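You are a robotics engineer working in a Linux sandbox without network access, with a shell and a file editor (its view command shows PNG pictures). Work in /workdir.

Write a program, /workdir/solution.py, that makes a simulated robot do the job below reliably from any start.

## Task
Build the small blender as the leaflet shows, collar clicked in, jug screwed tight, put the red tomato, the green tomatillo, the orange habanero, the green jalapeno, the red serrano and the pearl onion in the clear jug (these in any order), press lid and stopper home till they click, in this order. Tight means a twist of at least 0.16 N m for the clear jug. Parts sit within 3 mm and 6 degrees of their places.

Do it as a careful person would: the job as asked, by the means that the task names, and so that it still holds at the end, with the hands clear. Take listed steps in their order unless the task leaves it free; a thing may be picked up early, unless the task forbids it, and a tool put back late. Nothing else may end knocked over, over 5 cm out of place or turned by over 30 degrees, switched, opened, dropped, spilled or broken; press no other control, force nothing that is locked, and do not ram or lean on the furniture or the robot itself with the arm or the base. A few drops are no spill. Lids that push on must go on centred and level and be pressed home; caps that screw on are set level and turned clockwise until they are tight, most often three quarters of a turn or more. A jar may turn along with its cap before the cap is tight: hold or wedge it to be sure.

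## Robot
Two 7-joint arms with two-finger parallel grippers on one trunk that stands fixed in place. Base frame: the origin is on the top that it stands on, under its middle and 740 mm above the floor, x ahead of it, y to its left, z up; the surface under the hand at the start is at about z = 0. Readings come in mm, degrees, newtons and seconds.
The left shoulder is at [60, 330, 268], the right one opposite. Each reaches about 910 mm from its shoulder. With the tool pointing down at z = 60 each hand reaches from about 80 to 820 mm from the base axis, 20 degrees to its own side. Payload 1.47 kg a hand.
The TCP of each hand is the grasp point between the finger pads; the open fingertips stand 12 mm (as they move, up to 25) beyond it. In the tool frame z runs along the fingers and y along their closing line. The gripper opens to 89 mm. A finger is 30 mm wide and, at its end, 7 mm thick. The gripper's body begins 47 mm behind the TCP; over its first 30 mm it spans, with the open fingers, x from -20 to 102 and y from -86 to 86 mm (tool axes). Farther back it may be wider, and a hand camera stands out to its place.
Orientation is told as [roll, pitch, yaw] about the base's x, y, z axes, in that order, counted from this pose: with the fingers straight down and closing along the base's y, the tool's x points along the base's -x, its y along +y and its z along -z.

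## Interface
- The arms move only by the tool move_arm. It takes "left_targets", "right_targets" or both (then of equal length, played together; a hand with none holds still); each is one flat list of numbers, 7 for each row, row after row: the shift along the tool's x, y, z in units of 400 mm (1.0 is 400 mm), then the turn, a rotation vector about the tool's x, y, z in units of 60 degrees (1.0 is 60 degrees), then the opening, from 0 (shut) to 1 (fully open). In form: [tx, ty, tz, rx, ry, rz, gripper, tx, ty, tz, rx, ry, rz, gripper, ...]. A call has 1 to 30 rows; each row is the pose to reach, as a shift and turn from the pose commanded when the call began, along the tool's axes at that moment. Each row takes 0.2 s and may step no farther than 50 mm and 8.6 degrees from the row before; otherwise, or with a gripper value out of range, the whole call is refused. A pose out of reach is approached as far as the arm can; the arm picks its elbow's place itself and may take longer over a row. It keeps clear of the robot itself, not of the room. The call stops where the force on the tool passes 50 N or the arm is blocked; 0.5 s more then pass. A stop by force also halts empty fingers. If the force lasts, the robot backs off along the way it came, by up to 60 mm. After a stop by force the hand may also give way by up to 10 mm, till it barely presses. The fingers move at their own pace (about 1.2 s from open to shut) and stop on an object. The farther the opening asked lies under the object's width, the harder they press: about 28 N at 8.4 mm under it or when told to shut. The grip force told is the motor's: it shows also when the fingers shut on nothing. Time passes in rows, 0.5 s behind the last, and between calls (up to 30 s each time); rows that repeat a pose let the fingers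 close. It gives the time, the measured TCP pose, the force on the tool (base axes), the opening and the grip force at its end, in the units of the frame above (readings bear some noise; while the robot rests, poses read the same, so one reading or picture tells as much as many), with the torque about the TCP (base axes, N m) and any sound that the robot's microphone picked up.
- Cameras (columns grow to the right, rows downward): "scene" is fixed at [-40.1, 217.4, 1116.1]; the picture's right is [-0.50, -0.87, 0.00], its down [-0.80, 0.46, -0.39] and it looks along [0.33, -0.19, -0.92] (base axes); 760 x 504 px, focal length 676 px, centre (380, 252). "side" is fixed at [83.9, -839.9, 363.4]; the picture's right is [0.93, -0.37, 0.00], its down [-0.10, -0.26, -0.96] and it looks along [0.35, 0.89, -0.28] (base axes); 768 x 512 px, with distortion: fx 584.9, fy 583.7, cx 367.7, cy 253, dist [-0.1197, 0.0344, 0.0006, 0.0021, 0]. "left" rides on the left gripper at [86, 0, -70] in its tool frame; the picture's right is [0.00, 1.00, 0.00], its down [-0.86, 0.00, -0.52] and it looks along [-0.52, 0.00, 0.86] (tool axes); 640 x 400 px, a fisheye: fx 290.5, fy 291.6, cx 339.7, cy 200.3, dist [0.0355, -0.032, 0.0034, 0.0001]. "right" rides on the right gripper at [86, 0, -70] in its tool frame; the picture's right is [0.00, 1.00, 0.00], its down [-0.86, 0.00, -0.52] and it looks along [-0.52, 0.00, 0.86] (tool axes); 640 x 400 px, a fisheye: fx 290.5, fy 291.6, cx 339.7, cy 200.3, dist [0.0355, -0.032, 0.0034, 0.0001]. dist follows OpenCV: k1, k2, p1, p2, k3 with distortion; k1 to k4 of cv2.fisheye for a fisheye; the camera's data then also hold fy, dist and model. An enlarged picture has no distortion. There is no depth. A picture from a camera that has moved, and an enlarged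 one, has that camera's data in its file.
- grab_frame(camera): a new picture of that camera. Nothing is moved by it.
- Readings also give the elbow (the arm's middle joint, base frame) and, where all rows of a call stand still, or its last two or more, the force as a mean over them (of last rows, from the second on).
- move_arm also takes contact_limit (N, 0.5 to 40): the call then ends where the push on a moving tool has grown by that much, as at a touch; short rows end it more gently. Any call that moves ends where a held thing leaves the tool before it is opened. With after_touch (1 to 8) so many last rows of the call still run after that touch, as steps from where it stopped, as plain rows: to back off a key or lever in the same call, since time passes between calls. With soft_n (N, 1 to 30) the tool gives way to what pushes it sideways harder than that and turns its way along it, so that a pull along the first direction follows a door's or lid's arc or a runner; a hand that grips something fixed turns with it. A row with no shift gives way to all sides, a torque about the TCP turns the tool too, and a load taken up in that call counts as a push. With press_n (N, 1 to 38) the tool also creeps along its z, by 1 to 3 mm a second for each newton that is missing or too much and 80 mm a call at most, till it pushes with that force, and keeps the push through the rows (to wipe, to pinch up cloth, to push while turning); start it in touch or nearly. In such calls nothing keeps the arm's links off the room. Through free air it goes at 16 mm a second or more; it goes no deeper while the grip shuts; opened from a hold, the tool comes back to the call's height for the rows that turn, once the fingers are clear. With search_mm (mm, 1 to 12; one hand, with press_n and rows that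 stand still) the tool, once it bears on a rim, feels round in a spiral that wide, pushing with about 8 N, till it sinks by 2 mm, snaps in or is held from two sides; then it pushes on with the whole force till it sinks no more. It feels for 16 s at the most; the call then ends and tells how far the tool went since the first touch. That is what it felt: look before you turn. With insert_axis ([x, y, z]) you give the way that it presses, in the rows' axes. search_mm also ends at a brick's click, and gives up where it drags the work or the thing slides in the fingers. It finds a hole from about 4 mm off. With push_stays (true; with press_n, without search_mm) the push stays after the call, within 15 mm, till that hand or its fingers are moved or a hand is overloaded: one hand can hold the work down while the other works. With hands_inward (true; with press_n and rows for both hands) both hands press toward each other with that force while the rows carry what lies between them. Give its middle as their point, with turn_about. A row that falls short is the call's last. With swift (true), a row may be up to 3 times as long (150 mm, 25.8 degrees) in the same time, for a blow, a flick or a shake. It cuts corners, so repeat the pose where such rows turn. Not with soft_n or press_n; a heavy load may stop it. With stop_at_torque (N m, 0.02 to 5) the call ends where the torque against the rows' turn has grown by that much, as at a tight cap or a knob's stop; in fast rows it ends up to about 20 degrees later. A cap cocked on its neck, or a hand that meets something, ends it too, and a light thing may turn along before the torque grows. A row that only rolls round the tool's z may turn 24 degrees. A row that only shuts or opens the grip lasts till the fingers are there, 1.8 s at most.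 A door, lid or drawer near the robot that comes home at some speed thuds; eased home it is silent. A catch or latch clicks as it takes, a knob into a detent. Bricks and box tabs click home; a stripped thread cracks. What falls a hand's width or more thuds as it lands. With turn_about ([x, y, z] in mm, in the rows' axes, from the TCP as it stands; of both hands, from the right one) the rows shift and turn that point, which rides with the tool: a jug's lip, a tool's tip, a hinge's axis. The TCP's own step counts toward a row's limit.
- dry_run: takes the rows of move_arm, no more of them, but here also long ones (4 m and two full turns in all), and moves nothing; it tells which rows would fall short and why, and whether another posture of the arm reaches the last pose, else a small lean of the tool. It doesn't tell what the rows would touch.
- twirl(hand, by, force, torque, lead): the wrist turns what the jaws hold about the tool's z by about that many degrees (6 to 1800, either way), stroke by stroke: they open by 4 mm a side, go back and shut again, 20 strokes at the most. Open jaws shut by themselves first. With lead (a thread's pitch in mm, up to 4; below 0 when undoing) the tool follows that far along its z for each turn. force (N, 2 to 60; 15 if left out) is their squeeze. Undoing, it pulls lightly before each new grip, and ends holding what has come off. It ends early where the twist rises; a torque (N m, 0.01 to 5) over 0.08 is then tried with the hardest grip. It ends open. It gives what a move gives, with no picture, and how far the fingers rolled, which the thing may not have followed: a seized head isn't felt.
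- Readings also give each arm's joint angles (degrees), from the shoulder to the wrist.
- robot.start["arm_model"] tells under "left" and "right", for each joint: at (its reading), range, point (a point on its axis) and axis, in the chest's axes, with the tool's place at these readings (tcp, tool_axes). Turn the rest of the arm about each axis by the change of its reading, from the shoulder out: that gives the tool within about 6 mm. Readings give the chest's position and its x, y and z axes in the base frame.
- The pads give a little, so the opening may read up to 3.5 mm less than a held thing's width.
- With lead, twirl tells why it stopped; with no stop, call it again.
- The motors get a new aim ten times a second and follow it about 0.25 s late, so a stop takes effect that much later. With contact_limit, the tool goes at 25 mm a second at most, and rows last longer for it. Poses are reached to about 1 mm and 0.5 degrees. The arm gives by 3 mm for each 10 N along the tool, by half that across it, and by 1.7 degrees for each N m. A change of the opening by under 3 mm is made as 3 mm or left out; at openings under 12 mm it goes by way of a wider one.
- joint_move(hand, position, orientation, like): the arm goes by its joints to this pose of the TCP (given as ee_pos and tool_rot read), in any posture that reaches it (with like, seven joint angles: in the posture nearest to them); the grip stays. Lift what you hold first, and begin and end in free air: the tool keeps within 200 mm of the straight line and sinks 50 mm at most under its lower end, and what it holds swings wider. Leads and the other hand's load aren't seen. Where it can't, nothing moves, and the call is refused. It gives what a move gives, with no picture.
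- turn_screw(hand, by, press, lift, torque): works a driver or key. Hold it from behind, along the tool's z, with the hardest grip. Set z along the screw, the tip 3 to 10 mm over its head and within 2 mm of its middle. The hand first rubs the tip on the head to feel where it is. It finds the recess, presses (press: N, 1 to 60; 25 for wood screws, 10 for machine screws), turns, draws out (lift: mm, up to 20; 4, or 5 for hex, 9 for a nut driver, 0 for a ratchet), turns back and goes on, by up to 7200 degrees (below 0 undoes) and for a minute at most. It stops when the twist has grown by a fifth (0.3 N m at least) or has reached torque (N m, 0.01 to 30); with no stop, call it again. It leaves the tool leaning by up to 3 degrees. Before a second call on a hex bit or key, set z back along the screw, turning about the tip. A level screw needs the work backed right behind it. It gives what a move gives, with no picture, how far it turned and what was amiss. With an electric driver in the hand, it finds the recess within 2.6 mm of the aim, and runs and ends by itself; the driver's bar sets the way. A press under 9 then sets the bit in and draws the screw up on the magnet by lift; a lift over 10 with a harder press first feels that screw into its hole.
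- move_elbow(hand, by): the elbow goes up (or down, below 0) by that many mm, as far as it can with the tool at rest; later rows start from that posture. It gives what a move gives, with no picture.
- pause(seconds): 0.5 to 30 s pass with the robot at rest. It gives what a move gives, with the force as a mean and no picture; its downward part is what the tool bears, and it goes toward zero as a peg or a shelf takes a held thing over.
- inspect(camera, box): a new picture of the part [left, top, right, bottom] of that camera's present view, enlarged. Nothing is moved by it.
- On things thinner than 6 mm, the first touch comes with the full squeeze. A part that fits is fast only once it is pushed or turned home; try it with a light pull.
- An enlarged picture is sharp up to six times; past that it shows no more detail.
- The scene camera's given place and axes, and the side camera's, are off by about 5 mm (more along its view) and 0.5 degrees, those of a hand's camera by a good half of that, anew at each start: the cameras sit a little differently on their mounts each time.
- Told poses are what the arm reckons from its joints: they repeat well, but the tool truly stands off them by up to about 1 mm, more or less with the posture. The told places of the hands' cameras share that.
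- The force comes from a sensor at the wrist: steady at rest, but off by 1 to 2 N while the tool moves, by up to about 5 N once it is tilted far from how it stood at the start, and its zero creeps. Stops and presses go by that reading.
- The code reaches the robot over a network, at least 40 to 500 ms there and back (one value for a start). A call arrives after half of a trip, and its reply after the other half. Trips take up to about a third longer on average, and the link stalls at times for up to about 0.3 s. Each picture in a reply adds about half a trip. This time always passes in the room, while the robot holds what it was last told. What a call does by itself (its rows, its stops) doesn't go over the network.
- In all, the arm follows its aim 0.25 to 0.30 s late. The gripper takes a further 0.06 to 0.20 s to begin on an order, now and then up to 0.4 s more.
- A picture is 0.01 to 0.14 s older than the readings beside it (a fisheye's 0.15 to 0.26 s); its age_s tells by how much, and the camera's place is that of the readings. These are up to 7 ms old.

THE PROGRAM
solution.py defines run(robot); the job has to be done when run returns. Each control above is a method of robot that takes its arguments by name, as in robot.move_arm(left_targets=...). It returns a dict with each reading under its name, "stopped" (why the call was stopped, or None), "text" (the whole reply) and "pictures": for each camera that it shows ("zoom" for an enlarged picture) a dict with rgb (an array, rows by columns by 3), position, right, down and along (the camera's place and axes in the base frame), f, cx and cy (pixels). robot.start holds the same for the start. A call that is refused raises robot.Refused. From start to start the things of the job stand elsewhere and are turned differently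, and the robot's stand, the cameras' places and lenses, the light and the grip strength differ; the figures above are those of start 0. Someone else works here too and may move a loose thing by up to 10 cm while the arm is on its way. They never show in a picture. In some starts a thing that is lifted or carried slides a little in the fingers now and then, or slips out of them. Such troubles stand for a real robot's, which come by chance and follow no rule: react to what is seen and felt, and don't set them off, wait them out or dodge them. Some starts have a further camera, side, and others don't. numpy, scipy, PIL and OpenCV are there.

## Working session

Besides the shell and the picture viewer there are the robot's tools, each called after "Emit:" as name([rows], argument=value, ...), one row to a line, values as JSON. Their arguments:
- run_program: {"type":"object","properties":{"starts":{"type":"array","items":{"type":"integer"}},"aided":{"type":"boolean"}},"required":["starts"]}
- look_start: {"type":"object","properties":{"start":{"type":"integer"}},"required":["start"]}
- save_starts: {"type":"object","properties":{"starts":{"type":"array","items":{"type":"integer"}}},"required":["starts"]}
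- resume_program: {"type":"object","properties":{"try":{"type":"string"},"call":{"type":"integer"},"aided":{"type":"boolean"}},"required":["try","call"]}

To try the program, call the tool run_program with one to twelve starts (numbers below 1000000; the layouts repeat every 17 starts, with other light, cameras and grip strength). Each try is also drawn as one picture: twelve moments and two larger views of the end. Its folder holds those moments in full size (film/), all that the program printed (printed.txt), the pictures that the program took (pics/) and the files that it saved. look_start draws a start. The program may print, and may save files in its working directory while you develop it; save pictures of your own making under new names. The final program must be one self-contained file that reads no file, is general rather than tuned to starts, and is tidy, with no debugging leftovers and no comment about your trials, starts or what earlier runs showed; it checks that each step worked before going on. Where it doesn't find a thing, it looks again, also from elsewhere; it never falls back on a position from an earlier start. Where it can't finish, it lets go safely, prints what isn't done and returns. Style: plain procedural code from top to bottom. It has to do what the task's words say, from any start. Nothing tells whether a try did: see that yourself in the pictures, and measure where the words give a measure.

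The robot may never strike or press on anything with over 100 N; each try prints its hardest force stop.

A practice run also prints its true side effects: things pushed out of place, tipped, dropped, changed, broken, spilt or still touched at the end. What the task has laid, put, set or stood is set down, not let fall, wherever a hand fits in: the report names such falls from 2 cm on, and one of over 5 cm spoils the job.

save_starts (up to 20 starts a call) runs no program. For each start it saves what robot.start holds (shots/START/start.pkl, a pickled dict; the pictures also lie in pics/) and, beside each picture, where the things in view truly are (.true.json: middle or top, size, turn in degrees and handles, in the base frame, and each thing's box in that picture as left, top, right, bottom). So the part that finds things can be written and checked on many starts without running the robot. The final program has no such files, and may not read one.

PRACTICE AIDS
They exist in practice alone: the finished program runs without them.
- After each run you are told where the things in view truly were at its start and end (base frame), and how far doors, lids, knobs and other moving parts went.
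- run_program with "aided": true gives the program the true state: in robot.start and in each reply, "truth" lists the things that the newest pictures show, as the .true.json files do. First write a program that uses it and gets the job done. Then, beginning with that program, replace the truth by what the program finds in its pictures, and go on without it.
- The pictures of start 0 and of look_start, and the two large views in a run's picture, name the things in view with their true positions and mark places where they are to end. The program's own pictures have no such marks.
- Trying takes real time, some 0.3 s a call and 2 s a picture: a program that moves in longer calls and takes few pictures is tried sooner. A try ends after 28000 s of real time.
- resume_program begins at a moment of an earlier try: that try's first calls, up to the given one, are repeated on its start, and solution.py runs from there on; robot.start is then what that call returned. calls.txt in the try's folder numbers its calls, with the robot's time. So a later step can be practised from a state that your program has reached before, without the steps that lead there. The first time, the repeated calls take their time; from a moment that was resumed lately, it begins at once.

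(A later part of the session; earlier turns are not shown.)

View /workdir/runs/057_start239/film.png

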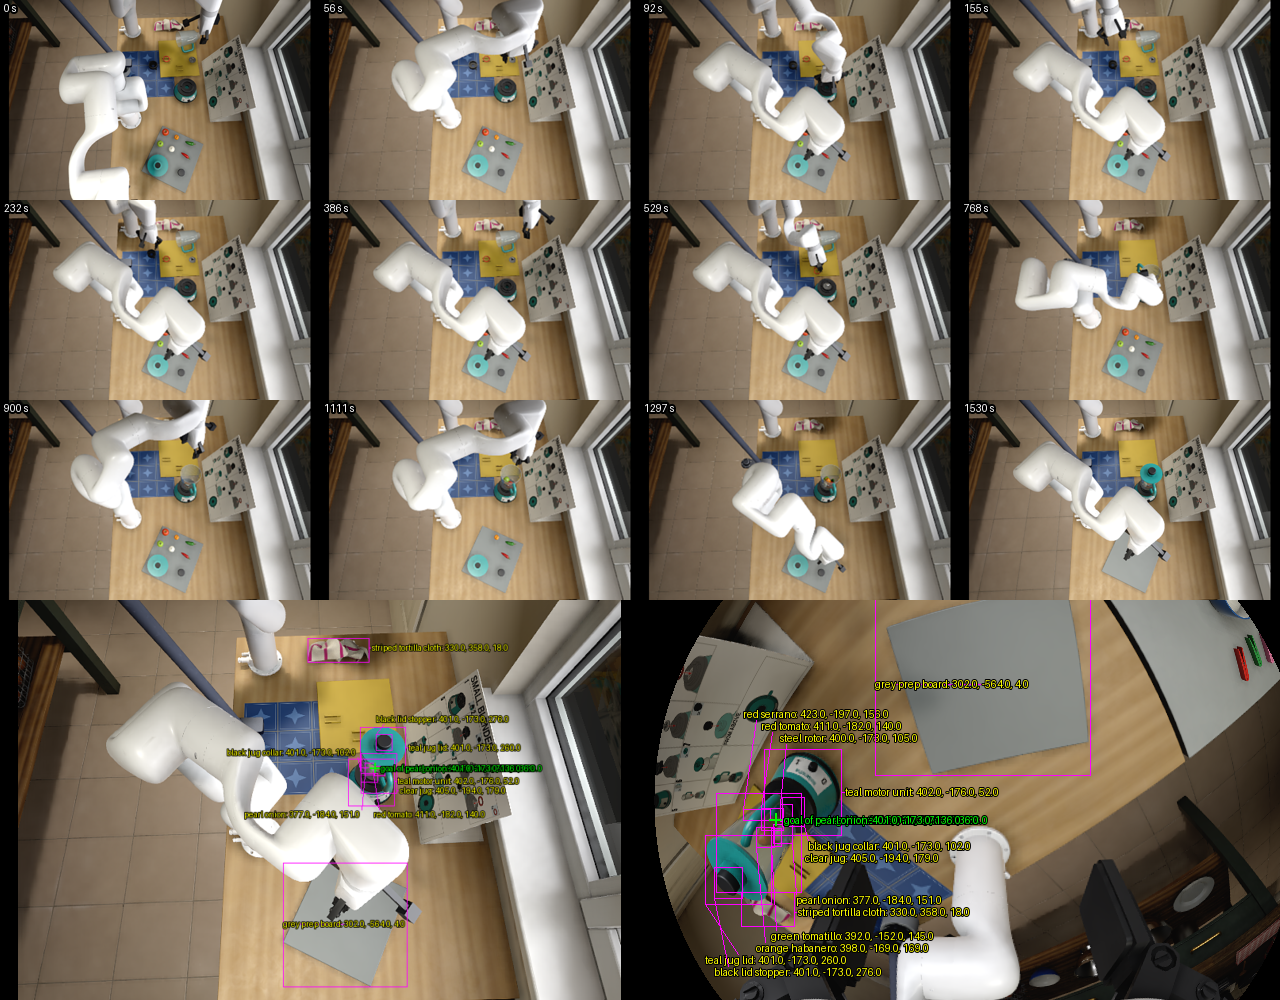

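View /workdir/runs/057_start241/film.png

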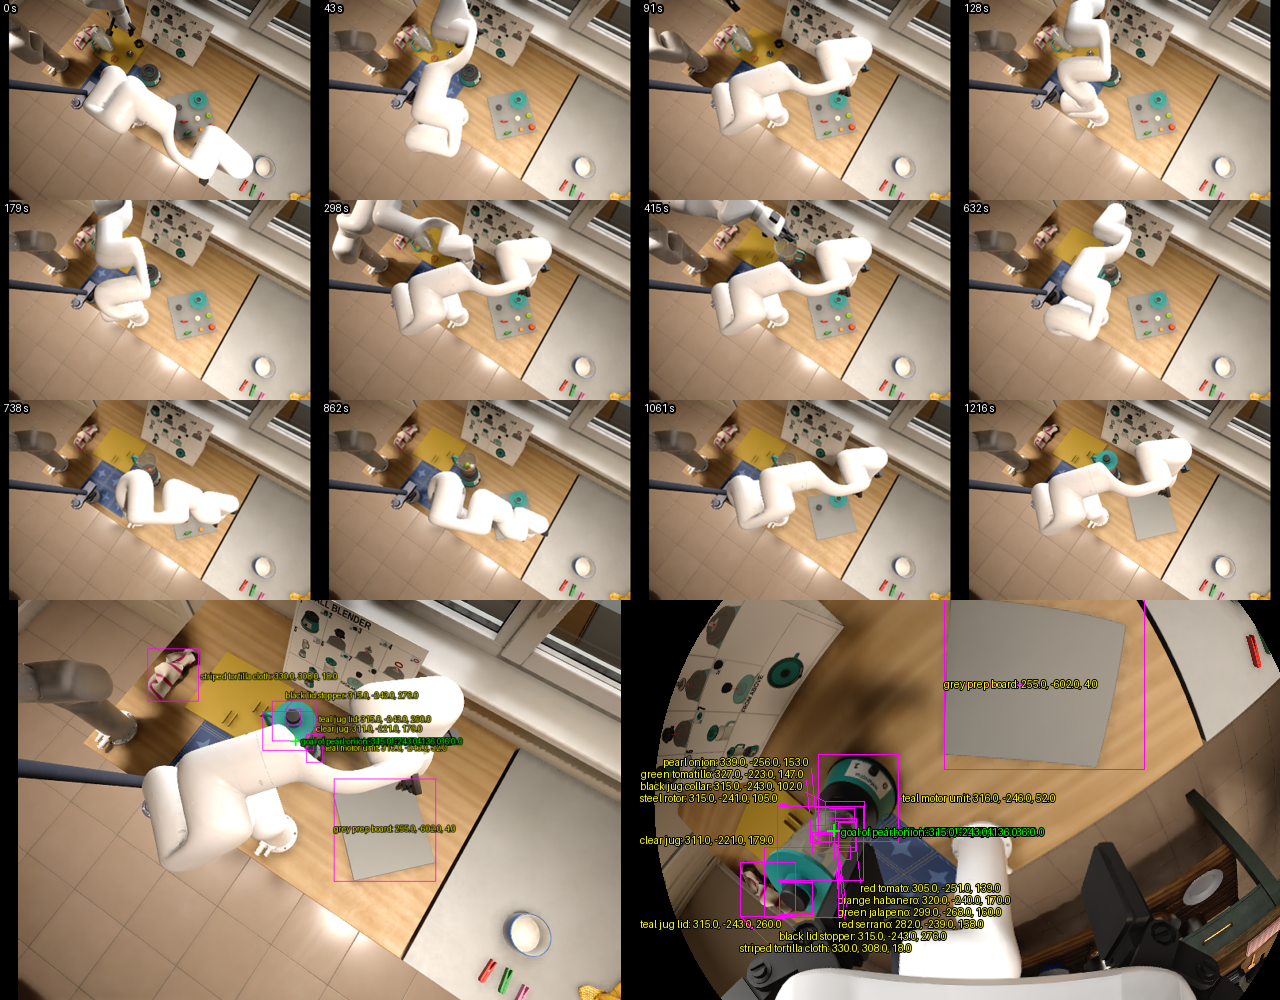

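Emit:
run_program(starts=[242,243,244,245,246,247,248,249,250,251,252,253])

```text
start 242: the program ran to its end; ended at 1133 s after 740 calls; force stops 0; side effects: none; picture: runs/058_start242/film.png
truly, at the start (base frame, mm): teal motor unit middle [324.0, 84.0, 52.0], turned -179.0 degrees; steel rotor middle [437.0, 295.0, 27.0], turned -40.0 degrees; red gasket middle [288.0, 330.0, 18.0], turned -90.0 degrees; black jug collar middle [318.0, 247.0, 18.0], turned -109.0 degrees; clear jug middle [431.0, 444.0, 44.0], turned 2.0 degrees; red tomato middle [476.0, -370.0, 26.0], turned -17.0 degrees; mini jug top [408.0, 487.0, 50.0], turned 2.0 degrees; green tomatillo middle [437.0, -309.0, 23.0], turned -17.0 degrees; orange habanero middle [418.0, -408.0, 23.0], turned -17.0 degrees; green jalapeno middle [351.0, -452.0, 16.0], turned 41.0 degrees; red serrano middle [311.0, -393.0, 14.0], turned 22.0 degrees; pearl onion middle [379.0, -349.0, 24.0], turned -57.0 degrees; teal jug lid middle [347.0, -236.0, 22.0], turned 123.0 degrees; black lid stopper middle [248.0, -324.0, 20.0], turned 123.0 degrees; blender leaflet middle [628.0, 102.0, 133.0], turned -91.0 degrees; grey prep board middle [337.0, -332.0, 4.0], turned 123.0 degrees
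truly, at the end (base frame, mm): teal motor unit middle [323.0, 86.0, 52.0], turned 178.0 degrees; steel rotor middle [323.0, 83.0, 105.0], turned -57.0 degrees; red gasket middle [324.0, 81.0, 102.0], turned -139.0 degrees; black jug collar middle [323.0, 82.0, 102.0], turned 178.0 degrees; clear jug middle [339.0, 97.0, 179.0], turned 43.0 degrees; red tomato middle [335.0, 88.0, 140.0], turned 117.0 degrees; mini jug top [323.0, 82.0, 136.0], turned 43.0 degrees; green tomatillo middle [299.0, 84.0, 149.0], turned 127.0 degrees; orange habanero middle [318.0, 86.0, 172.0], turned 65.0 degrees; green jalapeno middle [351.0, 72.0, 158.0], turned 67.0 degrees; red serrano middle [340.0, 79.0, 170.0], turned 49.0 degrees; pearl onion middle [322.0, 57.0, 156.0], turned -7.0 degrees; teal jug lid middle [323.0, 82.0, 260.0], turned 158.0 degrees; black lid stopper middle [323.0, 82.0, 276.0], turned 76.0 degrees; striped tortilla cloth middle [330.0, 608.0, 18.0], its own corners [[436.0, 572.0, 4.0], [384.0, 652.0, 7.0], [282.0, 581.0, 8.0], [367.0, 604.0, 22.0]], 19% lying open; yellow prep board middle [370.0, 345.0, 10.0], turned -90.0 degrees
truly, parts that move: window handle turns from 0 (shut) to 90 (open) degrees: 0 at the start, 0 to 0 on the way, 0 at the end
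The blender is built, filled and closed.

start 243: the program ran to its end; ended at 1351 s after 832 calls; force stops 0; side effects: none; picture: runs/058_start243/film.png
truly, at the start (base frame, mm): teal motor unit middle [304.0, -250.0, 52.0], turned -42.0 degrees; steel rotor middle [273.0, 5.0, 27.0], turned -134.0 degrees; red gasket middle [238.0, 80.0, 18.0], turned -90.0 degrees; black jug collar middle [405.0, 126.0, 18.0], turned -93.0 degrees; clear jug middle [330.0, 232.0, 45.0], turned -174.0 degrees; red tomato middle [369.0, -463.0, 26.0], turned 123.0 degrees; mini jug top [353.0, 191.0, 56.0], turned -174.0 degrees; green tomatillo middle [361.0, -535.0, 23.0], turned 123.0 degrees; orange habanero middle [439.0, -471.0, 23.0], turned 123.0 degrees; green jalapeno middle [519.0, -479.0, 16.0], turned -178.0 degrees; red serrano middle [512.0, -550.0, 14.0], turned 162.0 degrees; pearl onion middle [431.0, -541.0, 24.0], turned 83.0 degrees; teal jug lid middle [385.0, -649.0, 22.0], turned -97.0 degrees; black lid stopper middle [516.0, -644.0, 20.0], turned -97.0 degrees; blender leaflet middle [574.0, -159.0, 133.0], turned -90.0 degrees; grey prep board middle [453.0, -581.0, 4.0], turned -97.0 degrees
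truly, at the end (base frame, mm): teal motor unit middle [300.0, -250.0, 52.0], turned -47.0 degrees; steel rotor middle [302.0, -246.0, 105.0], turned -167.0 degrees; red gasket middle [301.0, -248.0, 102.0], turned 147.0 degrees; black jug collar middle [302.0, -247.0, 102.0], turned -46.0 degrees; clear jug middle [305.0, -226.0, 179.0], turned 84.0 degrees; red tomato middle [310.0, -259.0, 140.0], turned -154.0 degrees; mini jug top [302.0, -247.0, 136.0], turned 84.0 degrees; green tomatillo middle [293.0, -228.0, 145.0], turned -156.0 degrees; orange habanero middle [279.0, -257.0, 150.0], turned 41.0 degrees; green jalapeno middle [304.0, -251.0, 167.0], turned 156.0 degrees; red serrano middle [297.0, -220.0, 171.0], turned -166.0 degrees; pearl onion middle [326.0, -233.0, 159.0], turned 160.0 degrees; teal jug lid middle [302.0, -247.0, 260.0], turned -64.0 degrees; black lid stopper middle [302.0, -247.0, 276.0], turned -111.0 degrees; striped tortilla cloth middle [280.0, 358.0, 18.0], its own corners [[386.0, 322.0, 4.0], [335.0, 402.0, 7.0], [232.0, 331.0, 8.0], [318.0, 354.0, 22.0]], 19% lying open; grey prep board middle [454.0, -581.0, 4.0], turned -97.0 degrees
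truly, parts that move: window handle turns from 0 (shut) to 90 (open) degrees: 0 at the start, 0 to 0 on the way, 0 at the end; window sash turns from 0 (shut) to 80 (open) degrees: 0 at the start, 0 to 0 on the way, 0 at the end
The blender is built, filled and closed.

start 244: the program ran to its end; ended at 1003 s after 779 calls; force stops 0; side effects: none; picture: runs/058_start244/film.png
truly, at the start (base frame, mm): teal motor unit middle [390.0, -196.0, 52.0], turned -80.0 degrees; steel rotor middle [326.0, 60.0, 27.0], turned -49.0 degrees; red gasket middle [288.0, 145.0, 18.0], turned -93.0 degrees; black jug collar middle [460.0, 57.0, 18.0], turned -27.0 degrees; clear jug middle [389.0, 248.0, 44.0], turned 145.0 degrees; red tomato middle [517.0, -432.0, 26.0], turned 36.0 degrees; mini jug top [382.0, 200.0, 50.0], turned 145.0 degrees; green tomatillo middle [445.0, -428.0, 23.0], turned 36.0 degrees; orange habanero middle [513.0, -502.0, 23.0], turned 36.0 degrees; green jalapeno middle [509.0, -582.0, 16.0], turned 94.0 degrees; red serrano middle [437.0, -579.0, 14.0], turned 75.0 degrees; pearl onion middle [442.0, -498.0, 24.0], turned -4.0 degrees; teal jug lid middle [333.0, -456.0, 22.0], turned 176.0 degrees; black lid stopper middle [344.0, -587.0, 20.0], turned 176.0 degrees; blender leaflet middle [629.0, -123.0, 133.0], turned -89.0 degrees; yellow prep board middle [371.0, 155.0, 10.0], turned -93.0 degrees
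truly, at the end (base frame, mm): teal motor unit middle [450.0, -190.0, 52.0], turned -79.0 degrees; steel rotor middle [455.0, -190.0, 105.0], turned -164.0 degrees; red gasket middle [453.0, -188.0, 102.0], turned 123.0 degrees; black jug collar middle [454.0, -190.0, 102.0], turned -79.0 degrees; clear jug middle [439.0, -173.0, 179.0], turned 130.0 degrees; red tomato middle [443.0, -197.0, 140.0], turned 102.0 degrees; mini jug top [454.0, -189.0, 136.0], turned 130.0 degrees; green tomatillo middle [473.0, -182.0, 146.0], turned 117.0 degrees; orange habanero middle [454.0, -193.0, 170.0], turned 70.0 degrees; green jalapeno middle [464.0, -169.0, 177.0], turned -149.0 degrees; red serrano middle [474.0, -186.0, 176.0], turned 169.0 degrees; pearl onion middle [446.0, -165.0, 159.0], turned 24.0 degrees; teal jug lid middle [454.0, -189.0, 260.0], turned -145.0 degrees; black lid stopper middle [454.0, -189.0, 276.0], turned -95.0 degrees; striped tortilla cloth middle [330.0, 408.0, 18.0], its own corners [[436.0, 372.0, 4.0], [384.0, 452.0, 7.0], [282.0, 381.0, 8.0], [367.0, 404.0, 22.0]], 19% lying open; grey prep board middle [404.0, -521.0, 4.0], turned 176.0 degrees
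truly, parts that move: window handle turns from 0 (shut) to 90 (open) degrees: 0 at the start, 0 to 0 on the way, 0 at the end; window sash turns from 0 (shut) to 80 (open) degrees: 0 at the start, 0 to 0 on the way, 0 at the end
The blender is built, filled and closed.

start 245: the program ran to its end; ended at 1258 s after 807 calls; force stops 0; side effects: none; picture: runs/058_start245/film.png
truly, at the start (base frame, mm): teal motor unit middle [361.0, -157.0, 52.0], turned -131.0 degrees; steel rotor middle [430.0, 58.0, 27.0], turned 115.0 degrees; red gasket middle [288.0, 130.0, 18.0], turned -90.0 degrees; black jug collar middle [211.0, 105.0, 14.0], turned 91.0 degrees; clear jug middle [395.0, 293.0, 43.0], turned 77.0 degrees; red tomato middle [312.0, -646.0, 26.0], turned -127.0 degrees; mini jug top [348.0, 282.0, 50.0], turned 77.0 degrees; green tomatillo middle [383.0, -630.0, 23.0], turned -127.0 degrees; orange habanero middle [297.0, -578.0, 23.0], turned -128.0 degrees; green jalapeno middle [278.0, -500.0, 16.0], turned -69.0 degrees; red serrano middle [348.0, -483.0, 14.0], turned -88.0 degrees; pearl onion middle [366.0, -562.0, 24.0], turned -167.0 degrees; teal jug lid middle [482.0, -571.0, 22.0], turned 13.0 degrees; black lid stopper middle [435.0, -448.0, 20.0], turned 13.0 degrees; red peg middle [60.0, -965.0, 8.0], turned -6.0 degrees; green peg middle [65.0, -1020.0, 8.0], turned 5.0 degrees
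truly, at the end (base frame, mm): teal motor unit middle [362.0, -156.0, 52.0], turned -134.0 degrees; steel rotor middle [365.0, -158.0, 105.0], turned 73.0 degrees; red gasket middle [365.0, -160.0, 102.0], turned 176.0 degrees; black jug collar middle [365.0, -158.0, 102.0], turned 44.0 degrees; clear jug middle [380.0, -142.0, 179.0], turned 48.0 degrees; red tomato middle [354.0, -164.0, 139.0], turned 17.0 degrees; mini jug top [365.0, -158.0, 136.0], turned 48.0 degrees; green tomatillo middle [385.0, -149.0, 146.0], turned -51.0 degrees; orange habanero middle [382.0, -178.0, 154.0], turned 78.0 degrees; green jalapeno middle [355.0, -187.0, 159.0], turned -25.0 degrees; red serrano middle [367.0, -155.0, 166.0], turned 43.0 degrees; pearl onion middle [358.0, -134.0, 160.0], turned 23.0 degrees; teal jug lid middle [365.0, -158.0, 260.0], turned 77.0 degrees; black lid stopper middle [365.0, -158.0, 276.0], turned 77.0 degrees; striped tortilla cloth middle [330.0, 408.0, 18.0], its own corners [[436.0, 372.0, 4.0], [385.0, 452.0, 7.0], [282.0, 381.0, 8.0], [368.0, 404.0, 22.0]], 19% lying open; grey prep board middle [396.0, -528.0, 4.0], turned 13.0 degrees
truly, parts that move: window handle turns from 0 (shut) to 90 (open) degrees: 0 at the start, 0 to 0 on the way, 0 at the end
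The blender is built, filled and closed.

start 246: the program ran to its end; ended at 1169 s after 796 calls; force stops 0; side effects: none; picture: runs/058_start246/film.png
truly, at the start (base frame, mm): teal motor unit middle [328.0, -173.0, 52.0], turned -68.0 degrees; steel rotor middle [203.0, 158.0, 27.0], turned 20.0 degrees; red gasket middle [230.0, 78.0, 18.0], turned -89.0 degrees; black jug collar middle [232.0, 1.0, 18.0], turned -89.0 degrees; clear jug middle [430.0, 152.0, 44.0], turned 176.0 degrees; red tomato middle [268.0, -441.0, 26.0], turned 106.0 degrees; mini jug top [448.0, 107.0, 50.0], turned 176.0 degrees; green tomatillo middle [239.0, -507.0, 23.0], turned 106.0 degrees; orange habanero middle [332.0, -469.0, 23.0], turned 106.0 degrees; green jalapeno middle [406.0, -500.0, 16.0], turned 164.0 degrees; red serrano middle [379.0, -566.0, 14.0], turned 145.0 degrees; pearl onion middle [304.0, -534.0, 24.0], turned 66.0 degrees; teal jug lid middle [228.0, -622.0, 22.0], turned -114.0 degrees; black lid stopper middle [355.0, -657.0, 20.0], turned -114.0 degrees; blender leaflet middle [560.0, -163.0, 133.0], turned -89.0 degrees; yellow prep board middle [312.0, 94.0, 10.0], turned -89.0 degrees
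truly, at the end (base frame, mm): teal motor unit middle [328.0, -171.0, 52.0], turned -70.0 degrees; steel rotor middle [332.0, -169.0, 105.0], turned -36.0 degrees; red gasket middle [331.0, -171.0, 102.0], turned 166.0 degrees; black jug collar middle [332.0, -170.0, 102.0], turned -69.0 degrees; clear jug middle [352.0, -163.0, 179.0], turned 20.0 degrees; red tomato middle [338.0, -182.0, 140.0], turned 165.0 degrees; mini jug top [332.0, -170.0, 136.0], turned 20.0 degrees; green tomatillo middle [319.0, -152.0, 146.0], turned -177.0 degrees; orange habanero middle [310.0, -185.0, 157.0], turned 79.0 degrees; green jalapeno middle [331.0, -172.0, 166.0], turned 161.0 degrees; red serrano middle [323.0, -139.0, 170.0], turned -171.0 degrees; pearl onion middle [353.0, -153.0, 158.0], turned 159.0 degrees; teal jug lid middle [332.0, -170.0, 260.0], turned 0.0 degrees; black lid stopper middle [332.0, -170.0, 276.0], turned -30.0 degrees; grey prep board middle [313.0, -578.0, 4.0], turned -114.0 degrees; striped tortilla cloth middle [280.0, 358.0, 18.0], its own corners [[386.0, 322.0, 4.0], [335.0, 402.0, 7.0], [232.0, 331.0, 8.0], [318.0, 354.0, 22.0]], 19% lying open
truly, parts that move: window handle turns from 0 (shut) to 90 (open) degrees: 0 at the start, 0 to 0 on the way, 0 at the end
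The blender is built, filled and closed.

start 247: the program ran to its end; ended at 1013 s after 754 calls; force stops 0; side effects: none; picture: runs/058_start247/film.png
truly, at the start (base frame, mm): teal motor unit middle [302.0, -227.0, 52.0], turned -120.0 degrees; steel rotor middle [401.0, 39.0, 27.0], turned -14.0 degrees; red gasket middle [273.0, 50.0, 18.0], turned -89.0 degrees; black jug collar middle [275.0, -27.0, 18.0], turned -89.0 degrees; clear jug middle [352.0, 157.0, 44.0], turned -1.0 degrees; red tomato middle [426.0, -612.0, 26.0], turned 0.0 degrees; mini jug top [331.0, 201.0, 50.0], turned -1.0 degrees; green tomatillo middle [371.0, -566.0, 23.0], turned 0.0 degrees; orange habanero middle [382.0, -665.0, 23.0], turned 0.0 degrees; green jalapeno middle [331.0, -728.0, 16.0], turned 58.0 degrees; red serrano middle [275.0, -683.0, 14.0], turned 39.0 degrees; pearl onion middle [327.0, -620.0, 24.0], turned -40.0 degrees; teal jug lid middle [263.0, -522.0, 22.0], turned 140.0 degrees; black lid stopper middle [195.0, -635.0, 20.0], turned 140.0 degrees; yellow prep board middle [355.0, 67.0, 10.0], turned -89.0 degrees; blender leaflet middle [604.0, -240.0, 133.0], turned -91.0 degrees
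truly, at the end (base frame, mm): teal motor unit middle [298.0, -223.0, 52.0], turned -134.0 degrees; steel rotor middle [301.0, -225.0, 105.0], turned -43.0 degrees; red gasket middle [299.0, -225.0, 102.0], turned -116.0 degrees; black jug collar middle [300.0, -226.0, 102.0], turned -135.0 degrees; clear jug middle [300.0, -204.0, 179.0], turned 92.0 degrees; red tomato middle [309.0, -216.0, 141.0], turned 28.0 degrees; mini jug top [300.0, -226.0, 136.0], turned 92.0 degrees; green tomatillo middle [281.0, -238.0, 148.0], turned 132.0 degrees; orange habanero middle [281.0, -210.0, 161.0], turned 25.0 degrees; green jalapeno middle [325.0, -228.0, 168.0], turned -131.0 degrees; red serrano middle [298.0, -227.0, 168.0], turned 23.0 degrees; pearl onion middle [315.0, -248.0, 154.0], turned 25.0 degrees; teal jug lid middle [300.0, -226.0, 260.0], turned -99.0 degrees; black lid stopper middle [300.0, -226.0, 276.0], turned -144.0 degrees; grey prep board middle [283.0, -617.0, 4.0], turned 140.0 degrees; striped tortilla cloth middle [330.0, 308.0, 18.0], its own corners [[436.0, 272.0, 4.0], [385.0, 352.0, 7.0], [282.0, 281.0, 8.0], [368.0, 304.0, 22.0]], 19% lying open
truly, parts that move: window handle turns from 0 (shut) to 90 (open) degrees: 0 at the start, 0 to 0 on the way, 0 at the end
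The blender is built, filled and closed.

start 248: the program ran to its end; ended at 1049 s after 768 calls; force stops 0; side effects: none; picture: runs/058_start248/film.png
truly, at the start (base frame, mm): teal motor unit middle [400.0, -191.0, 52.0], turned 171.0 degrees; steel rotor middle [419.0, 71.0, 27.0], turned 109.0 degrees; red gasket middle [275.0, 120.0, 18.0], turned -88.0 degrees; black jug collar middle [278.0, 43.0, 18.0], turned -88.0 degrees; clear jug middle [436.0, 217.0, 44.0], turned -82.0 degrees; red tomato middle [304.0, -624.0, 26.0], turned -143.0 degrees; mini jug top [476.0, 245.0, 50.0], turned -82.0 degrees; green tomatillo middle [376.0, -627.0, 23.0], turned -143.0 degrees; orange habanero middle [307.0, -554.0, 23.0], turned -143.0 degrees; green jalapeno middle [310.0, -474.0, 16.0], turned -84.0 degrees; red serrano middle [381.0, -476.0, 14.0], turned -104.0 degrees; pearl onion middle [378.0, -557.0, 24.0], turned 177.0 degrees; teal jug lid middle [488.0, -596.0, 22.0], turned -3.0 degrees; black lid stopper middle [474.0, -465.0, 20.0], turned -3.0 degrees; blender leaflet middle [614.0, -122.0, 133.0], turned -89.0 degrees; yellow prep board middle [356.0, 138.0, 10.0], turned -88.0 degrees
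truly, at the end (base frame, mm): teal motor unit middle [397.0, -194.0, 52.0], turned 166.0 degrees; steel rotor middle [398.0, -197.0, 105.0], turned 79.0 degrees; red gasket middle [397.0, -199.0, 102.0], turned 177.0 degrees; black jug collar middle [396.0, -197.0, 102.0], turned 166.0 degrees; clear jug middle [385.0, -178.0, 179.0], turned 120.0 degrees; red tomato middle [395.0, -185.0, 139.0], turned -83.0 degrees; mini jug top [396.0, -197.0, 136.0], turned 120.0 degrees; green tomatillo middle [411.0, -215.0, 146.0], turned -121.0 degrees; orange habanero middle [401.0, -169.0, 187.0], turned 55.0 degrees; green jalapeno middle [368.0, -196.0, 145.0], turned 123.0 degrees; red serrano middle [389.0, -216.0, 130.0], turned -156.0 degrees; pearl onion middle [400.0, -196.0, 174.0], turned -138.0 degrees; teal jug lid middle [396.0, -197.0, 260.0], turned 62.0 degrees; black lid stopper middle [396.0, -197.0, 276.0], turned 32.0 degrees; striped tortilla cloth middle [330.0, 408.0, 18.0], its own corners [[436.0, 372.0, 4.0], [384.0, 452.0, 7.0], [282.0, 381.0, 8.0], [367.0, 404.0, 22.0]], 19% lying open; grey prep board middle [416.0, -533.0, 4.0], turned -3.0 degrees
truly, parts that move: window handle turns from 0 (shut) to 90 (open) degrees: 0 at the start, 0 to 0 on the way, 0 at the end; window sash turns from 0 (shut) to 80 (open) degrees: 0 at the start, 0 to 0 on the way, 0 at the end
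The blender is built, filled and closed.

start 249: the program ran to its end; ended at 1219 s after 846 calls; force stops 0; side effects: none; picture: runs/058_start249/film.png
truly, at the start (base frame, mm): teal motor unit middle [408.0, -264.0, 52.0], turned -68.0 degrees; steel rotor middle [334.0, 159.0, 27.0], turned -43.0 degrees; red gasket middle [282.0, 48.0, 18.0], turned -97.0 degrees; black jug collar middle [451.0, -57.0, 18.0], turned 40.0 degrees; clear jug middle [524.0, 160.0, 43.0], turned -20.0 degrees; red tomato middle [217.0, -727.0, 26.0], turned -112.0 degrees; mini jug top [520.0, 208.0, 50.0], turned -20.0 degrees; green tomatillo middle [280.0, -692.0, 23.0], turned -112.0 degrees; orange habanero middle [184.0, -665.0, 23.0], turned -112.0 degrees; green jalapeno middle [145.0, -595.0, 16.0], turned -54.0 degrees; red serrano middle [207.0, -560.0, 14.0], turned -73.0 degrees; pearl onion middle [246.0, -631.0, 24.0], turned -152.0 degrees; teal jug lid middle [360.0, -609.0, 22.0], turned 28.0 degrees; black lid stopper middle [282.0, -503.0, 20.0], turned 28.0 degrees; yellow prep board middle [365.0, 52.0, 10.0], turned -97.0 degrees; grey prep board middle [266.0, -591.0, 4.0], turned 28.0 degrees
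truly, at the end (base frame, mm): teal motor unit middle [406.0, -267.0, 52.0], turned -70.0 degrees; steel rotor middle [408.0, -267.0, 105.0], turned -96.0 degrees; red gasket middle [410.0, -266.0, 102.0], turned -55.0 degrees; black jug collar middle [409.0, -266.0, 102.0], turned -69.0 degrees; clear jug middle [410.0, -244.0, 179.0], turned 88.0 degrees; red tomato middle [418.0, -257.0, 138.0], turned -8.0 degrees; mini jug top [409.0, -266.0, 136.0], turned 88.0 degrees; green tomatillo middle [399.0, -286.0, 146.0], turned -23.0 degrees; orange habanero middle [184.0, -665.0, 23.0], turned -112.0 degrees; green jalapeno middle [145.0, -595.0, 16.0], turned -54.0 degrees; red serrano middle [207.0, -560.0, 14.0], turned -73.0 degrees; pearl onion middle [246.0, -631.0, 24.0], turned -152.0 degrees; teal jug lid middle [360.0, -609.0, 22.0], turned 28.0 degrees; black lid stopper middle [282.0, -503.0, 20.0], turned 28.0 degrees; grey prep board middle [266.0, -591.0, 4.0], turned 28.0 degrees; striped tortilla cloth middle [330.0, 308.0, 18.0], its own corners [[436.0, 272.0, 4.0], [385.0, 352.0, 7.0], [282.0, 281.0, 8.0], [368.0, 304.0, 22.0]], 19% lying open
truly, parts that move: window handle turns from 0 (shut) to 90 (open) degrees: 0 at the start, 0 to 0 on the way, 0 at the end
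Stopped because the onion couldn't be picked up. Not done: putting the onion in, putting the habanero in, putting the jalapeno in, putting the serrano in, pressing the lid home, pressing the stopper home.

start 250: the program ran to its end; ended at 1044 s after 786 calls; force stops 0; side effects: none; picture: runs/058_start250/film.png
truly, at the start (base frame, mm): teal motor unit middle [399.0, 74.0, 52.0], turned -54.0 degrees; steel rotor middle [248.0, 439.0, 27.0], turned 28.0 degrees; red gasket middle [274.0, 331.0, 18.0], turned -87.0 degrees; black jug collar middle [236.0, 241.0, 18.0], turned 31.0 degrees; clear jug middle [510.0, 398.0, 41.0], turned 15.0 degrees; red tomato middle [445.0, -402.0, 26.0], turned -36.0 degrees; mini jug top [478.0, 435.0, 50.0], turned 15.0 degrees; green tomatillo middle [427.0, -332.0, 23.0], turned -36.0 degrees; orange habanero middle [377.0, -419.0, 23.0], turned -36.0 degrees; green jalapeno middle [300.0, -440.0, 16.0], turned 22.0 degrees; red serrano middle [281.0, -370.0, 14.0], turned 3.0 degrees; pearl onion middle [360.0, -351.0, 24.0], turned -76.0 degrees; teal jug lid middle [366.0, -234.0, 22.0], turned 104.0 degrees; black lid stopper middle [244.0, -284.0, 20.0], turned 104.0 degrees; blender leaflet middle [624.0, 63.0, 133.0], turned -89.0 degrees; grey prep board middle [325.0, -321.0, 4.0], turned 104.0 degrees
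truly, at the end (base frame, mm): teal motor unit middle [399.0, 75.0, 52.0], turned -56.0 degrees; steel rotor middle [402.0, 78.0, 105.0], turned -44.0 degrees; red gasket middle [402.0, 76.0, 102.0], turned -151.0 degrees; black jug collar middle [402.0, 77.0, 102.0], turned 122.0 degrees; clear jug middle [390.0, 96.0, 179.0], turned 123.0 degrees; red tomato middle [410.0, 68.0, 139.0], turned 55.0 degrees; mini jug top [402.0, 77.0, 136.0], turned 123.0 degrees; green tomatillo middle [392.0, 96.0, 146.0], turned 36.0 degrees; orange habanero middle [421.0, 94.0, 158.0], turned -79.0 degrees; green jalapeno middle [430.0, 66.0, 159.0], turned 59.0 degrees; red serrano middle [403.0, 79.0, 167.0], turned 98.0 degrees; pearl onion middle [379.0, 66.0, 159.0], turned 40.0 degrees; teal jug lid middle [402.0, 77.0, 260.0], turned 124.0 degrees; black lid stopper middle [402.0, 77.0, 276.0], turned 154.0 degrees; striped tortilla cloth middle [330.0, 608.0, 18.0], its own corners [[436.0, 572.0, 4.0], [384.0, 652.0, 7.0], [282.0, 581.0, 8.0], [367.0, 604.0, 22.0]], 19% lying open; yellow prep board middle [355.0, 350.0, 10.0], turned -87.0 degrees
truly, parts that move: window handle turns from 0 (shut) to 90 (open) degrees: 0 at the start, 0 to 0 on the way, 0 at the end
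The blender is built, filled and closed.

start 251: the program ran to its end; ended at 1171 s after 790 calls; force stops 0; side effects: none; picture: runs/058_start251/film.png
truly, at the start (base frame, mm): teal motor unit middle [325.0, 36.0, 52.0], turned 104.0 degrees; steel rotor middle [478.0, 192.0, 27.0], turned -121.0 degrees; red gasket middle [288.0, 280.0, 18.0], turned -90.0 degrees; black jug collar middle [309.0, 410.0, 18.0], turned -37.0 degrees; clear jug middle [477.0, 414.0, 44.0], turned 129.0 degrees; red tomato middle [172.0, -241.0, 26.0], turned 151.0 degrees; mini jug top [457.0, 370.0, 50.0], turned 129.0 degrees; green tomatillo middle [198.0, -308.0, 23.0], turned 151.0 degrees; orange habanero middle [237.0, -216.0, 23.0], turned 151.0 degrees; green jalapeno middle [311.0, -186.0, 16.0], turned -151.0 degrees; red serrano middle [338.0, -252.0, 14.0], turned -170.0 degrees; pearl onion middle [263.0, -281.0, 24.0], turned 111.0 degrees; teal jug lid middle [272.0, -398.0, 22.0], turned -69.0 degrees; black lid stopper middle [386.0, -332.0, 20.0], turned -69.0 degrees; yellow prep board middle [370.0, 295.0, 10.0], turned -90.0 degrees; blender leaflet middle [625.0, 30.0, 133.0], turned -90.0 degrees
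truly, at the end (base frame, mm): teal motor unit middle [325.0, 37.0, 52.0], turned 100.0 degrees; steel rotor middle [321.0, 38.0, 105.0], turned -141.0 degrees; red gasket middle [323.0, 36.0, 102.0], turned -146.0 degrees; black jug collar middle [322.0, 37.0, 102.0], turned -80.0 degrees; clear jug middle [308.0, 20.0, 179.0], turned -129.0 degrees; red tomato middle [314.0, 26.0, 139.0], turned 163.0 degrees; mini jug top [322.0, 37.0, 136.0], turned -129.0 degrees; green tomatillo middle [334.0, 56.0, 147.0], turned -167.0 degrees; orange habanero middle [346.0, 29.0, 155.0], turned -73.0 degrees; green jalapeno middle [330.0, 40.0, 170.0], turned -106.0 degrees; red serrano middle [310.0, 58.0, 136.0], turned 101.0 degrees; pearl onion middle [304.0, 16.0, 170.0], turned 137.0 degrees; teal jug lid middle [322.0, 37.0, 260.0], turned -11.0 degrees; black lid stopper middle [322.0, 37.0, 276.0], turned -24.0 degrees; striped tortilla cloth middle [330.0, 558.0, 18.0], its own corners [[436.0, 522.0, 4.0], [384.0, 602.0, 7.0], [282.0, 531.0, 8.0], [367.0, 554.0, 22.0]], 19% lying open
truly, parts that move: window sash turns from 0 (shut) to 80 (open) degrees: 0 at the start, 0 to 0 on the way, 0 at the end
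The blender is built, filled and closed.

start 252: the program ran to its end; ended at 1168 s after 773 calls; force stops 0; side effects: none; picture: runs/058_start252/film.png
truly, at the start (base frame, mm): teal motor unit middle [413.0, 60.0, 52.0], turned -78.0 degrees; steel rotor middle [366.0, 248.0, 28.0], turned -94.0 degrees; red gasket middle [289.0, 325.0, 18.0], turned -94.0 degrees; black jug collar middle [208.0, 241.0, 14.0], turned -144.0 degrees; clear jug middle [476.0, 392.0, 44.0], turned -66.0 degrees; red tomato middle [355.0, -380.0, 26.0], turned -75.0 degrees; mini jug top [507.0, 429.0, 50.0], turned -66.0 degrees; green tomatillo middle [385.0, -315.0, 23.0], turned -75.0 degrees; orange habanero middle [292.0, -351.0, 23.0], turned -75.0 degrees; green jalapeno middle [218.0, -318.0, 16.0], turned -17.0 degrees; red serrano middle [247.0, -253.0, 14.0], turned -36.0 degrees; pearl onion middle [321.0, -287.0, 24.0], turned -115.0 degrees; teal jug lid middle [399.0, -200.0, 22.0], turned 65.0 degrees; black lid stopper middle [273.0, -163.0, 20.0], turned 65.0 degrees; yellow prep board middle [372.0, 334.0, 10.0], turned -94.0 degrees; grey prep board middle [313.0, -242.0, 4.0], turned 65.0 degrees
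truly, at the end (base frame, mm): teal motor unit middle [415.0, 61.0, 52.0], turned -83.0 degrees; steel rotor middle [418.0, 63.0, 105.0], turned -118.0 degrees; red gasket middle [420.0, 62.0, 102.0], turned -143.0 degrees; black jug collar middle [419.0, 62.0, 102.0], turned -82.0 degrees; clear jug middle [417.0, 84.0, 179.0], turned 96.0 degrees; red tomato middle [410.0, 73.0, 140.0], turned 35.0 degrees; mini jug top [419.0, 62.0, 136.0], turned 96.0 degrees; green tomatillo middle [426.0, 39.0, 148.0], turned 9.0 degrees; orange habanero middle [441.0, 64.0, 144.0], turned -59.0 degrees; green jalapeno middle [429.0, 76.0, 162.0], turned 79.0 degrees; red serrano middle [405.0, 72.0, 168.0], turned -48.0 degrees; pearl onion middle [397.0, 48.0, 165.0], turned -88.0 degrees; teal jug lid middle [419.0, 62.0, 260.0], turned 90.0 degrees; black lid stopper middle [419.0, 62.0, 276.0], turned 60.0 degrees; striped tortilla cloth middle [330.0, 608.0, 18.0], its own corners [[436.0, 572.0, 4.0], [384.0, 652.0, 7.0], [282.0, 581.0, 8.0], [367.0, 604.0, 22.0]], 19% lying open; yellow prep board middle [372.0, 334.0, 10.0], turned -94.0 degrees
truly, parts that move: window sash turns from 0 (shut) to 80 (open) degrees: 0 at the start, 0 to 0 on the way, 0 at the end
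The blender is built, filled and closed.

start 253: the program ran to its end; ended at 1390 s after 846 calls; force stops 0; side effects: none; picture: runs/058_start253/film.png
truly, at the start (base frame, mm): teal motor unit middle [387.0, 184.0, 52.0], turned -179.0 degrees; steel rotor middle [242.0, 513.0, 27.0], turned 164.0 degrees; red gasket middle [288.0, 430.0, 18.0], turned -90.0 degrees; black jug collar middle [253.0, 343.0, 18.0], turned 9.0 degrees; clear jug middle [411.0, 392.0, 45.0], turned -92.0 degrees; red tomato middle [153.0, -132.0, 26.0], turned -168.0 degrees; mini jug top [455.0, 412.0, 50.0], turned -92.0 degrees; green tomatillo middle [217.0, -165.0, 23.0], turned -168.0 degrees; orange habanero middle [185.0, -70.0, 23.0], turned -168.0 degrees; green jalapeno middle [221.0, 2.0, 16.0], turned -109.0 degrees; red serrano middle [286.0, -30.0, 14.0], turned -129.0 degrees; pearl onion middle [248.0, -102.0, 24.0], turned 152.0 degrees; teal jug lid middle [332.0, -184.0, 22.0], turned -28.0 degrees; black lid stopper middle [374.0, -59.0, 20.0], turned -28.0 degrees; yellow prep board middle [370.0, 445.0, 10.0], turned -90.0 degrees; blender leaflet middle [617.0, 205.0, 133.0], turned -89.0 degrees
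truly, at the end (base frame, mm): teal motor unit middle [385.0, 185.0, 52.0], turned 178.0 degrees; steel rotor middle [386.0, 181.0, 105.0], turned 72.0 degrees; red gasket middle [385.0, 183.0, 102.0], turned -179.0 degrees; black jug collar middle [385.0, 182.0, 102.0], turned -3.0 degrees; clear jug middle [394.0, 162.0, 179.0], turned -64.0 degrees; red tomato middle [395.0, 191.0, 140.0], turned -165.0 degrees; mini jug top [385.0, 182.0, 136.0], turned -64.0 degrees; green tomatillo middle [365.0, 175.0, 144.0], turned -59.0 degrees; orange habanero middle [370.0, 202.0, 164.0], turned -131.0 degrees; green jalapeno middle [390.0, 185.0, 168.0], turned 20.0 degrees; red serrano middle [370.0, 154.0, 166.0], turned -33.0 degrees; pearl onion middle [393.0, 159.0, 158.0], turned -180.0 degrees; teal jug lid middle [385.0, 182.0, 260.0], turned -21.0 degrees; black lid stopper middle [385.0, 182.0, 276.0], turned -12.0 degrees; yellow prep board middle [370.0, 446.0, 10.0], turned -90.0 degrees; striped tortilla cloth middle [330.0, 708.0, 18.0], its own corners [[436.0, 672.0, 4.0], [384.0, 752.0, 7.0], [282.0, 681.0, 8.0], [367.0, 704.0, 22.0]], 19% lying open
truly, parts that move: window handle turns from 0 (shut) to 90 (open) degrees: 0 at the start, 0 to 0 on the way, 0 at the end; window sash turns from 0 (shut) to 80 (open) degrees: 0 at the start, 0 to 0 on the way, 0 at the end
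The jug slipped out of the hand.
The lid slipped out of the hand.
The blender is built, filled and closed.
```

```bash
cd /workdir; cp -r src src_058; tail -n 330 runs/058_start249/calls.txt | awk '{printf "%s:%s:%s ", $1,$2,substr($4,1,5)} END{print ""}'; ls runs/058_start249/pics | grep png | tail -n 80 | tr '\n' ' '
```

```text
517:777.0:move_ 518:778.2:move_ 519:779.4:move_ 520:780.6:move_ 521:782.1:move_ 522:783.3:move_ 523:784.4:move_ 524:785.6:move_ 525:786.8:move_ 526:788.3:move_ 527:789.4:move_ 528:790.6:move_ 529:791.8:move_ 530:793.0:move_ 531:794.7:move_ 532:796.5:move_ 533:797.9:move_ 534:799.8:move_ 535:801.4:move_ 536:802.9:joint 537:804.1:move_ 538:804.3:inspe 539:806.7:move_ 540:807.9:move_ 541:810.2:joint 542:810.4:dry_r 543:812.9:move_ 544:814.1:move_ 545:814.3:inspe 546:816.0:move_ 547:817.7:move_ 548:818.9:move_ 549:820.0:move_ 550:821.2:move_ 551:822.3:move_ 552:823.5:move_ 553:826.5:move_ 554:827.6:move_ 555:828.8:move_ 556:830.1:move_ 557:831.3:move_ 558:832.4:move_ 559:833.6:move_ 560:835.1:move_ 561:836.3:move_ 562:837.5:move_ 563:838.6:move_ 564:840.2:move_ 565:841.6:move_ 566:842.7:move_ 567:843.9:move_ 568:845.1:move_ 569:846.6:move_ 570:848.1:move_ 571:849.3:move_ 572:850.5:move_ 573:851.6:move_ 574:853.1:move_ 575:854.3:move_ 576:855.5:move_ 577:856.6:move_ 578:857.8:move_ 579:859.5:move_ 580:860.6:move_ 581:861.8:move_ 582:862.9:move_ 583:864.1:move_ 584:865.6:move_ 585:866.8:move_ 586:867.9:move_ 587:869.1:move_ 588:870.3:move_ 589:871.9:move_ 590:873.7:move_ 591:875.0:move_ 592:877.0:move_ 593:878.6:move_ 594:880.9:joint 595:882.2:move_ 596:882.4:inspe 597:884.9:move_ 598:886.0:move_ 599:887.8:joint 600:888.0:dry_r 601:890.4:move_ 602:891.5:move_ 603:891.7:inspe 604:893.5:move_ 605:895.2:move_ 606:896.4:move_ 607:899.4:move_ 608:900.5:move_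 609:901.7:move_ 610:903.0:move_ 611:904.2:move_ 612:905.4:move_ 613:906.5:move_ 614:908.1:move_ 615:909.2:move_ 616:910.4:move_ 617:911.6:move_ 618:913.1:move_ 619:914.5:move_ 620:915.7:move_ 621:916.9:move_ 622:918.0:move_ 623:919.5:move_ 624:920.7:move_ 625:921.9:move_ 626:923.1:move_ 627:924.3:move_ 628:925.8:move_ 629:927.0:move_ 630:928.1:move_ 631:929.3:move_ 632:930.4:move_ 633:932.0:move_ 634:933.2:move_ 635:934.3:move_ 636:935.5:move_ 637:936.6:move_ 638:938.2:move_ 639:939.3:move_ 640:940.5:move_ 641:941.7:move_ 642:942.9:move_ 643:944.4:move_ 644:946.2:move_ 645:947.5:move_ 646:949.5:move_ 647:951.0:move_ 648:952.8:joint 649:953.9:move_ 650:954.1:inspe 651:957.2:move_ 652:958.7:move_ 653:960.2:joint 654:960.4:dry_r 655:962.9:move_ 656:964.1:move_ 657:964.3:inspe 658:966.0:move_ 659:967.8:move_ 660:970.8:move_ 661:971.9:move_ 662:973.1:move_ 663:974.4:move_ 664:975.6:move_ 665:976.7:move_ 666:977.9:move_ 667:978.9:move_ 668:980.0:move_ 669:981.2:move_ 670:982.3:move_ 671:983.9:move_ 672:985.0:move_ 673:986.2:move_ 674:987.3:move_ 675:988.5:move_ 676:990.0:move_ 677:991.2:move_ 678:992.3:move_ 679:993.5:move_ 680:994.7:move_ 681:996.2:move_ 682:997.6:move_ 683:998.8:move_ 684:999.9:move_ 685:1001.0:move_ 686:1002.6:move_ 687:1003.7:move_ 688:1004.9:move_ 689:1006.1:move_ 690:1007.2:move_ 691:1008.7:move_ 692:1010.0:move_ 693:1011.2:move_ 694:1012.4:move_ 695:1013.5:move_ 696:1015.1:move_ 697:1016.7:move_ 698:1018.1:move_ 699:1020.0:move_ 700:1021.6:move_ 701:1023.2:joint 702:1024.4:move_ 703:1024.6:inspe 704:1026.8:move_ 705:1028.1:move_ 706:1029.8:joint 707:1030.0:dry_r 708:1032.5:move_ 709:1033.7:move_ 710:1033.9:inspe 711:1035.6:move_ 712:1037.4:move_ 713:1038.6:move_ 714:1039.7:move_ 715:1040.9:move_ 716:1042.0:move_ 717:1043.2:move_ 718:1046.2:move_ 719:1047.3:move_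 720:1048.5:move_ 721:1049.9:move_ 722:1051.0:move_ 723:1052.2:move_ 724:1053.4:move_ 725:1054.9:move_ 726:1056.1:move_ 727:1057.2:move_ 728:1058.4:move_ 729:1059.4:move_ 730:1060.5:move_ 731:1061.7:move_ 732:1062.8:move_ 733:1064.0:move_ 734:1065.5:move_ 735:1066.9:move_ 736:1068.0:move_ 737:1069.2:move_ 738:1070.4:move_ 739:1071.9:move_ 740:1073.0:move_ 741:1074.2:move_ 742:1075.3:move_ 743:1076.5:move_ 744:1078.0:move_ 745:1079.4:move_ 746:1080.5:move_ 747:1081.7:move_ 748:1082.8:move_ 749:1084.4:move_ 750:1085.5:move_ 751:1086.7:move_ 752:1087.9:move_ 753:1089.0:move_ 754:1090.6:move_ 755:1092.2:move_ 756:1093.5:move_ 757:1095.5:move_ 758:1097.0:move_ 759:1098.7:joint 760:1099.9:move_ 761:1100.1:inspe 762:1102.1:move_ 763:1103.6:move_ 764:1105.9:joint 765:1106.1:dry_r 766:1109.7:joint 767:1110.0:dry_r 768:1111.4:joint 769:1111.7:dry_r 770:1115.6:joint 771:1115.8:dry_r 772:1117.3:joint 773:1117.5:dry_r 774:1121.7:joint 775:1121.9:dry_r 776:1124.4:joint 777:1125.6:move_ 778:1125.8:inspe 779:1127.9:move_ 780:1129.0:move_ 781:1130.6:joint 782:1130.8:dry_r 783:1134.4:joint 784:1134.6:dry_r 785:1137.9:joint 786:1138.1:dry_r 787:1139.6:joint 788:1139.8:dry_r 789:1141.2:joint 790:1141.4:dry_r 791:1142.6:joint 792:1142.8:dry_r 793:1144.7:joint 794:1145.8:move_ 795:1146.0:inspe 796:1148.1:move_ 797:1149.2:move_ 798:1152.8:joint 799:1153.0:dry_r 800:1155.6:move_ 801:1156.8:move_ 802:1157.0:inspe 803:1158.6:move_ 804:1160.4:move_ 805:1163.4:move_ 806:1164.6:move_ 807:1165.7:move_ 808:1167.1:move_ 809:1168.3:move_ 810:1169.4:move_ 811:1170.6:move_ 812:1172.1:move_ 813:1173.3:move_ 814:1174.4:move_ 815:1175.7:move_ 816:1177.2:move_ 817:1178.3:move_ 818:1179.5:move_ 819:1180.7:move_ 820:1181.9:move_ 821:1183.4:move_ 822:1185.0:move_ 823:1186.2:move_ 824:1187.3:move_ 825:1188.5:move_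 826:1190.0:move_ 827:1191.2:move_ 828:1192.3:move_ 829:1193.5:move_ 830:1194.7:move_ 831:1196.2:move_ 832:1197.3:move_ 833:1198.5:move_ 834:1199.7:move_ 835:1200.8:move_ 836:1202.4:move_ 837:1203.6:move_ 838:1204.7:move_ 839:1205.9:move_ 840:1207.0:move_ 841:1208.6:move_ 842:1210.5:move_ 843:1211.9:move_ 844:1213.8:move_ 845:1215.4:move_ 846:1219.0:joint 
000_left.png 000_right.png 000_scene.png 000_side.png 006_left.png 009_left.png 013_left.png 018_right.png 021_right.png 025_right.png 029_zoom.png 037_zoom.png 041_zoom.png 045_zoom.png 058_zoom.png 061_zoom.png 065_zoom.png 071_zoom.png 078_zoom.png 086_zoom.png 107_zoom.png 111_zoom.png 114_zoom.png 147_zoom.png 156_zoom.png 171_zoom.png 176_zoom.png 178_zoom.png 200_zoom.png 207_zoom.png 223_zoom.png 228_zoom.png 230_zoom.png 252_zoom.png 278_zoom.png 284_zoom.png 292_zoom.png 313_zoom.png 315_zoom.png 322_zoom.png 324_zoom.png 357_zoom.png 360_zoom.png 392_zoom.png 395_zoom.png 430_zoom.png 436_zoom.png 470_zoom.png 474_zoom.png 484_zoom.png 491_zoom.png 518_zoom.png 522_zoom.png 532_zoom.png 535_zoom.png 542_zoom.png 591_zoom.png 598_zoom.png 651_zoom.png 658_zoom.png 706_zoom.png 714_zoom.png 761_zoom.png 768_zoom.png 820_zoom.png 838_zoom.png 855_zoom.png 862_zoom.png 
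```

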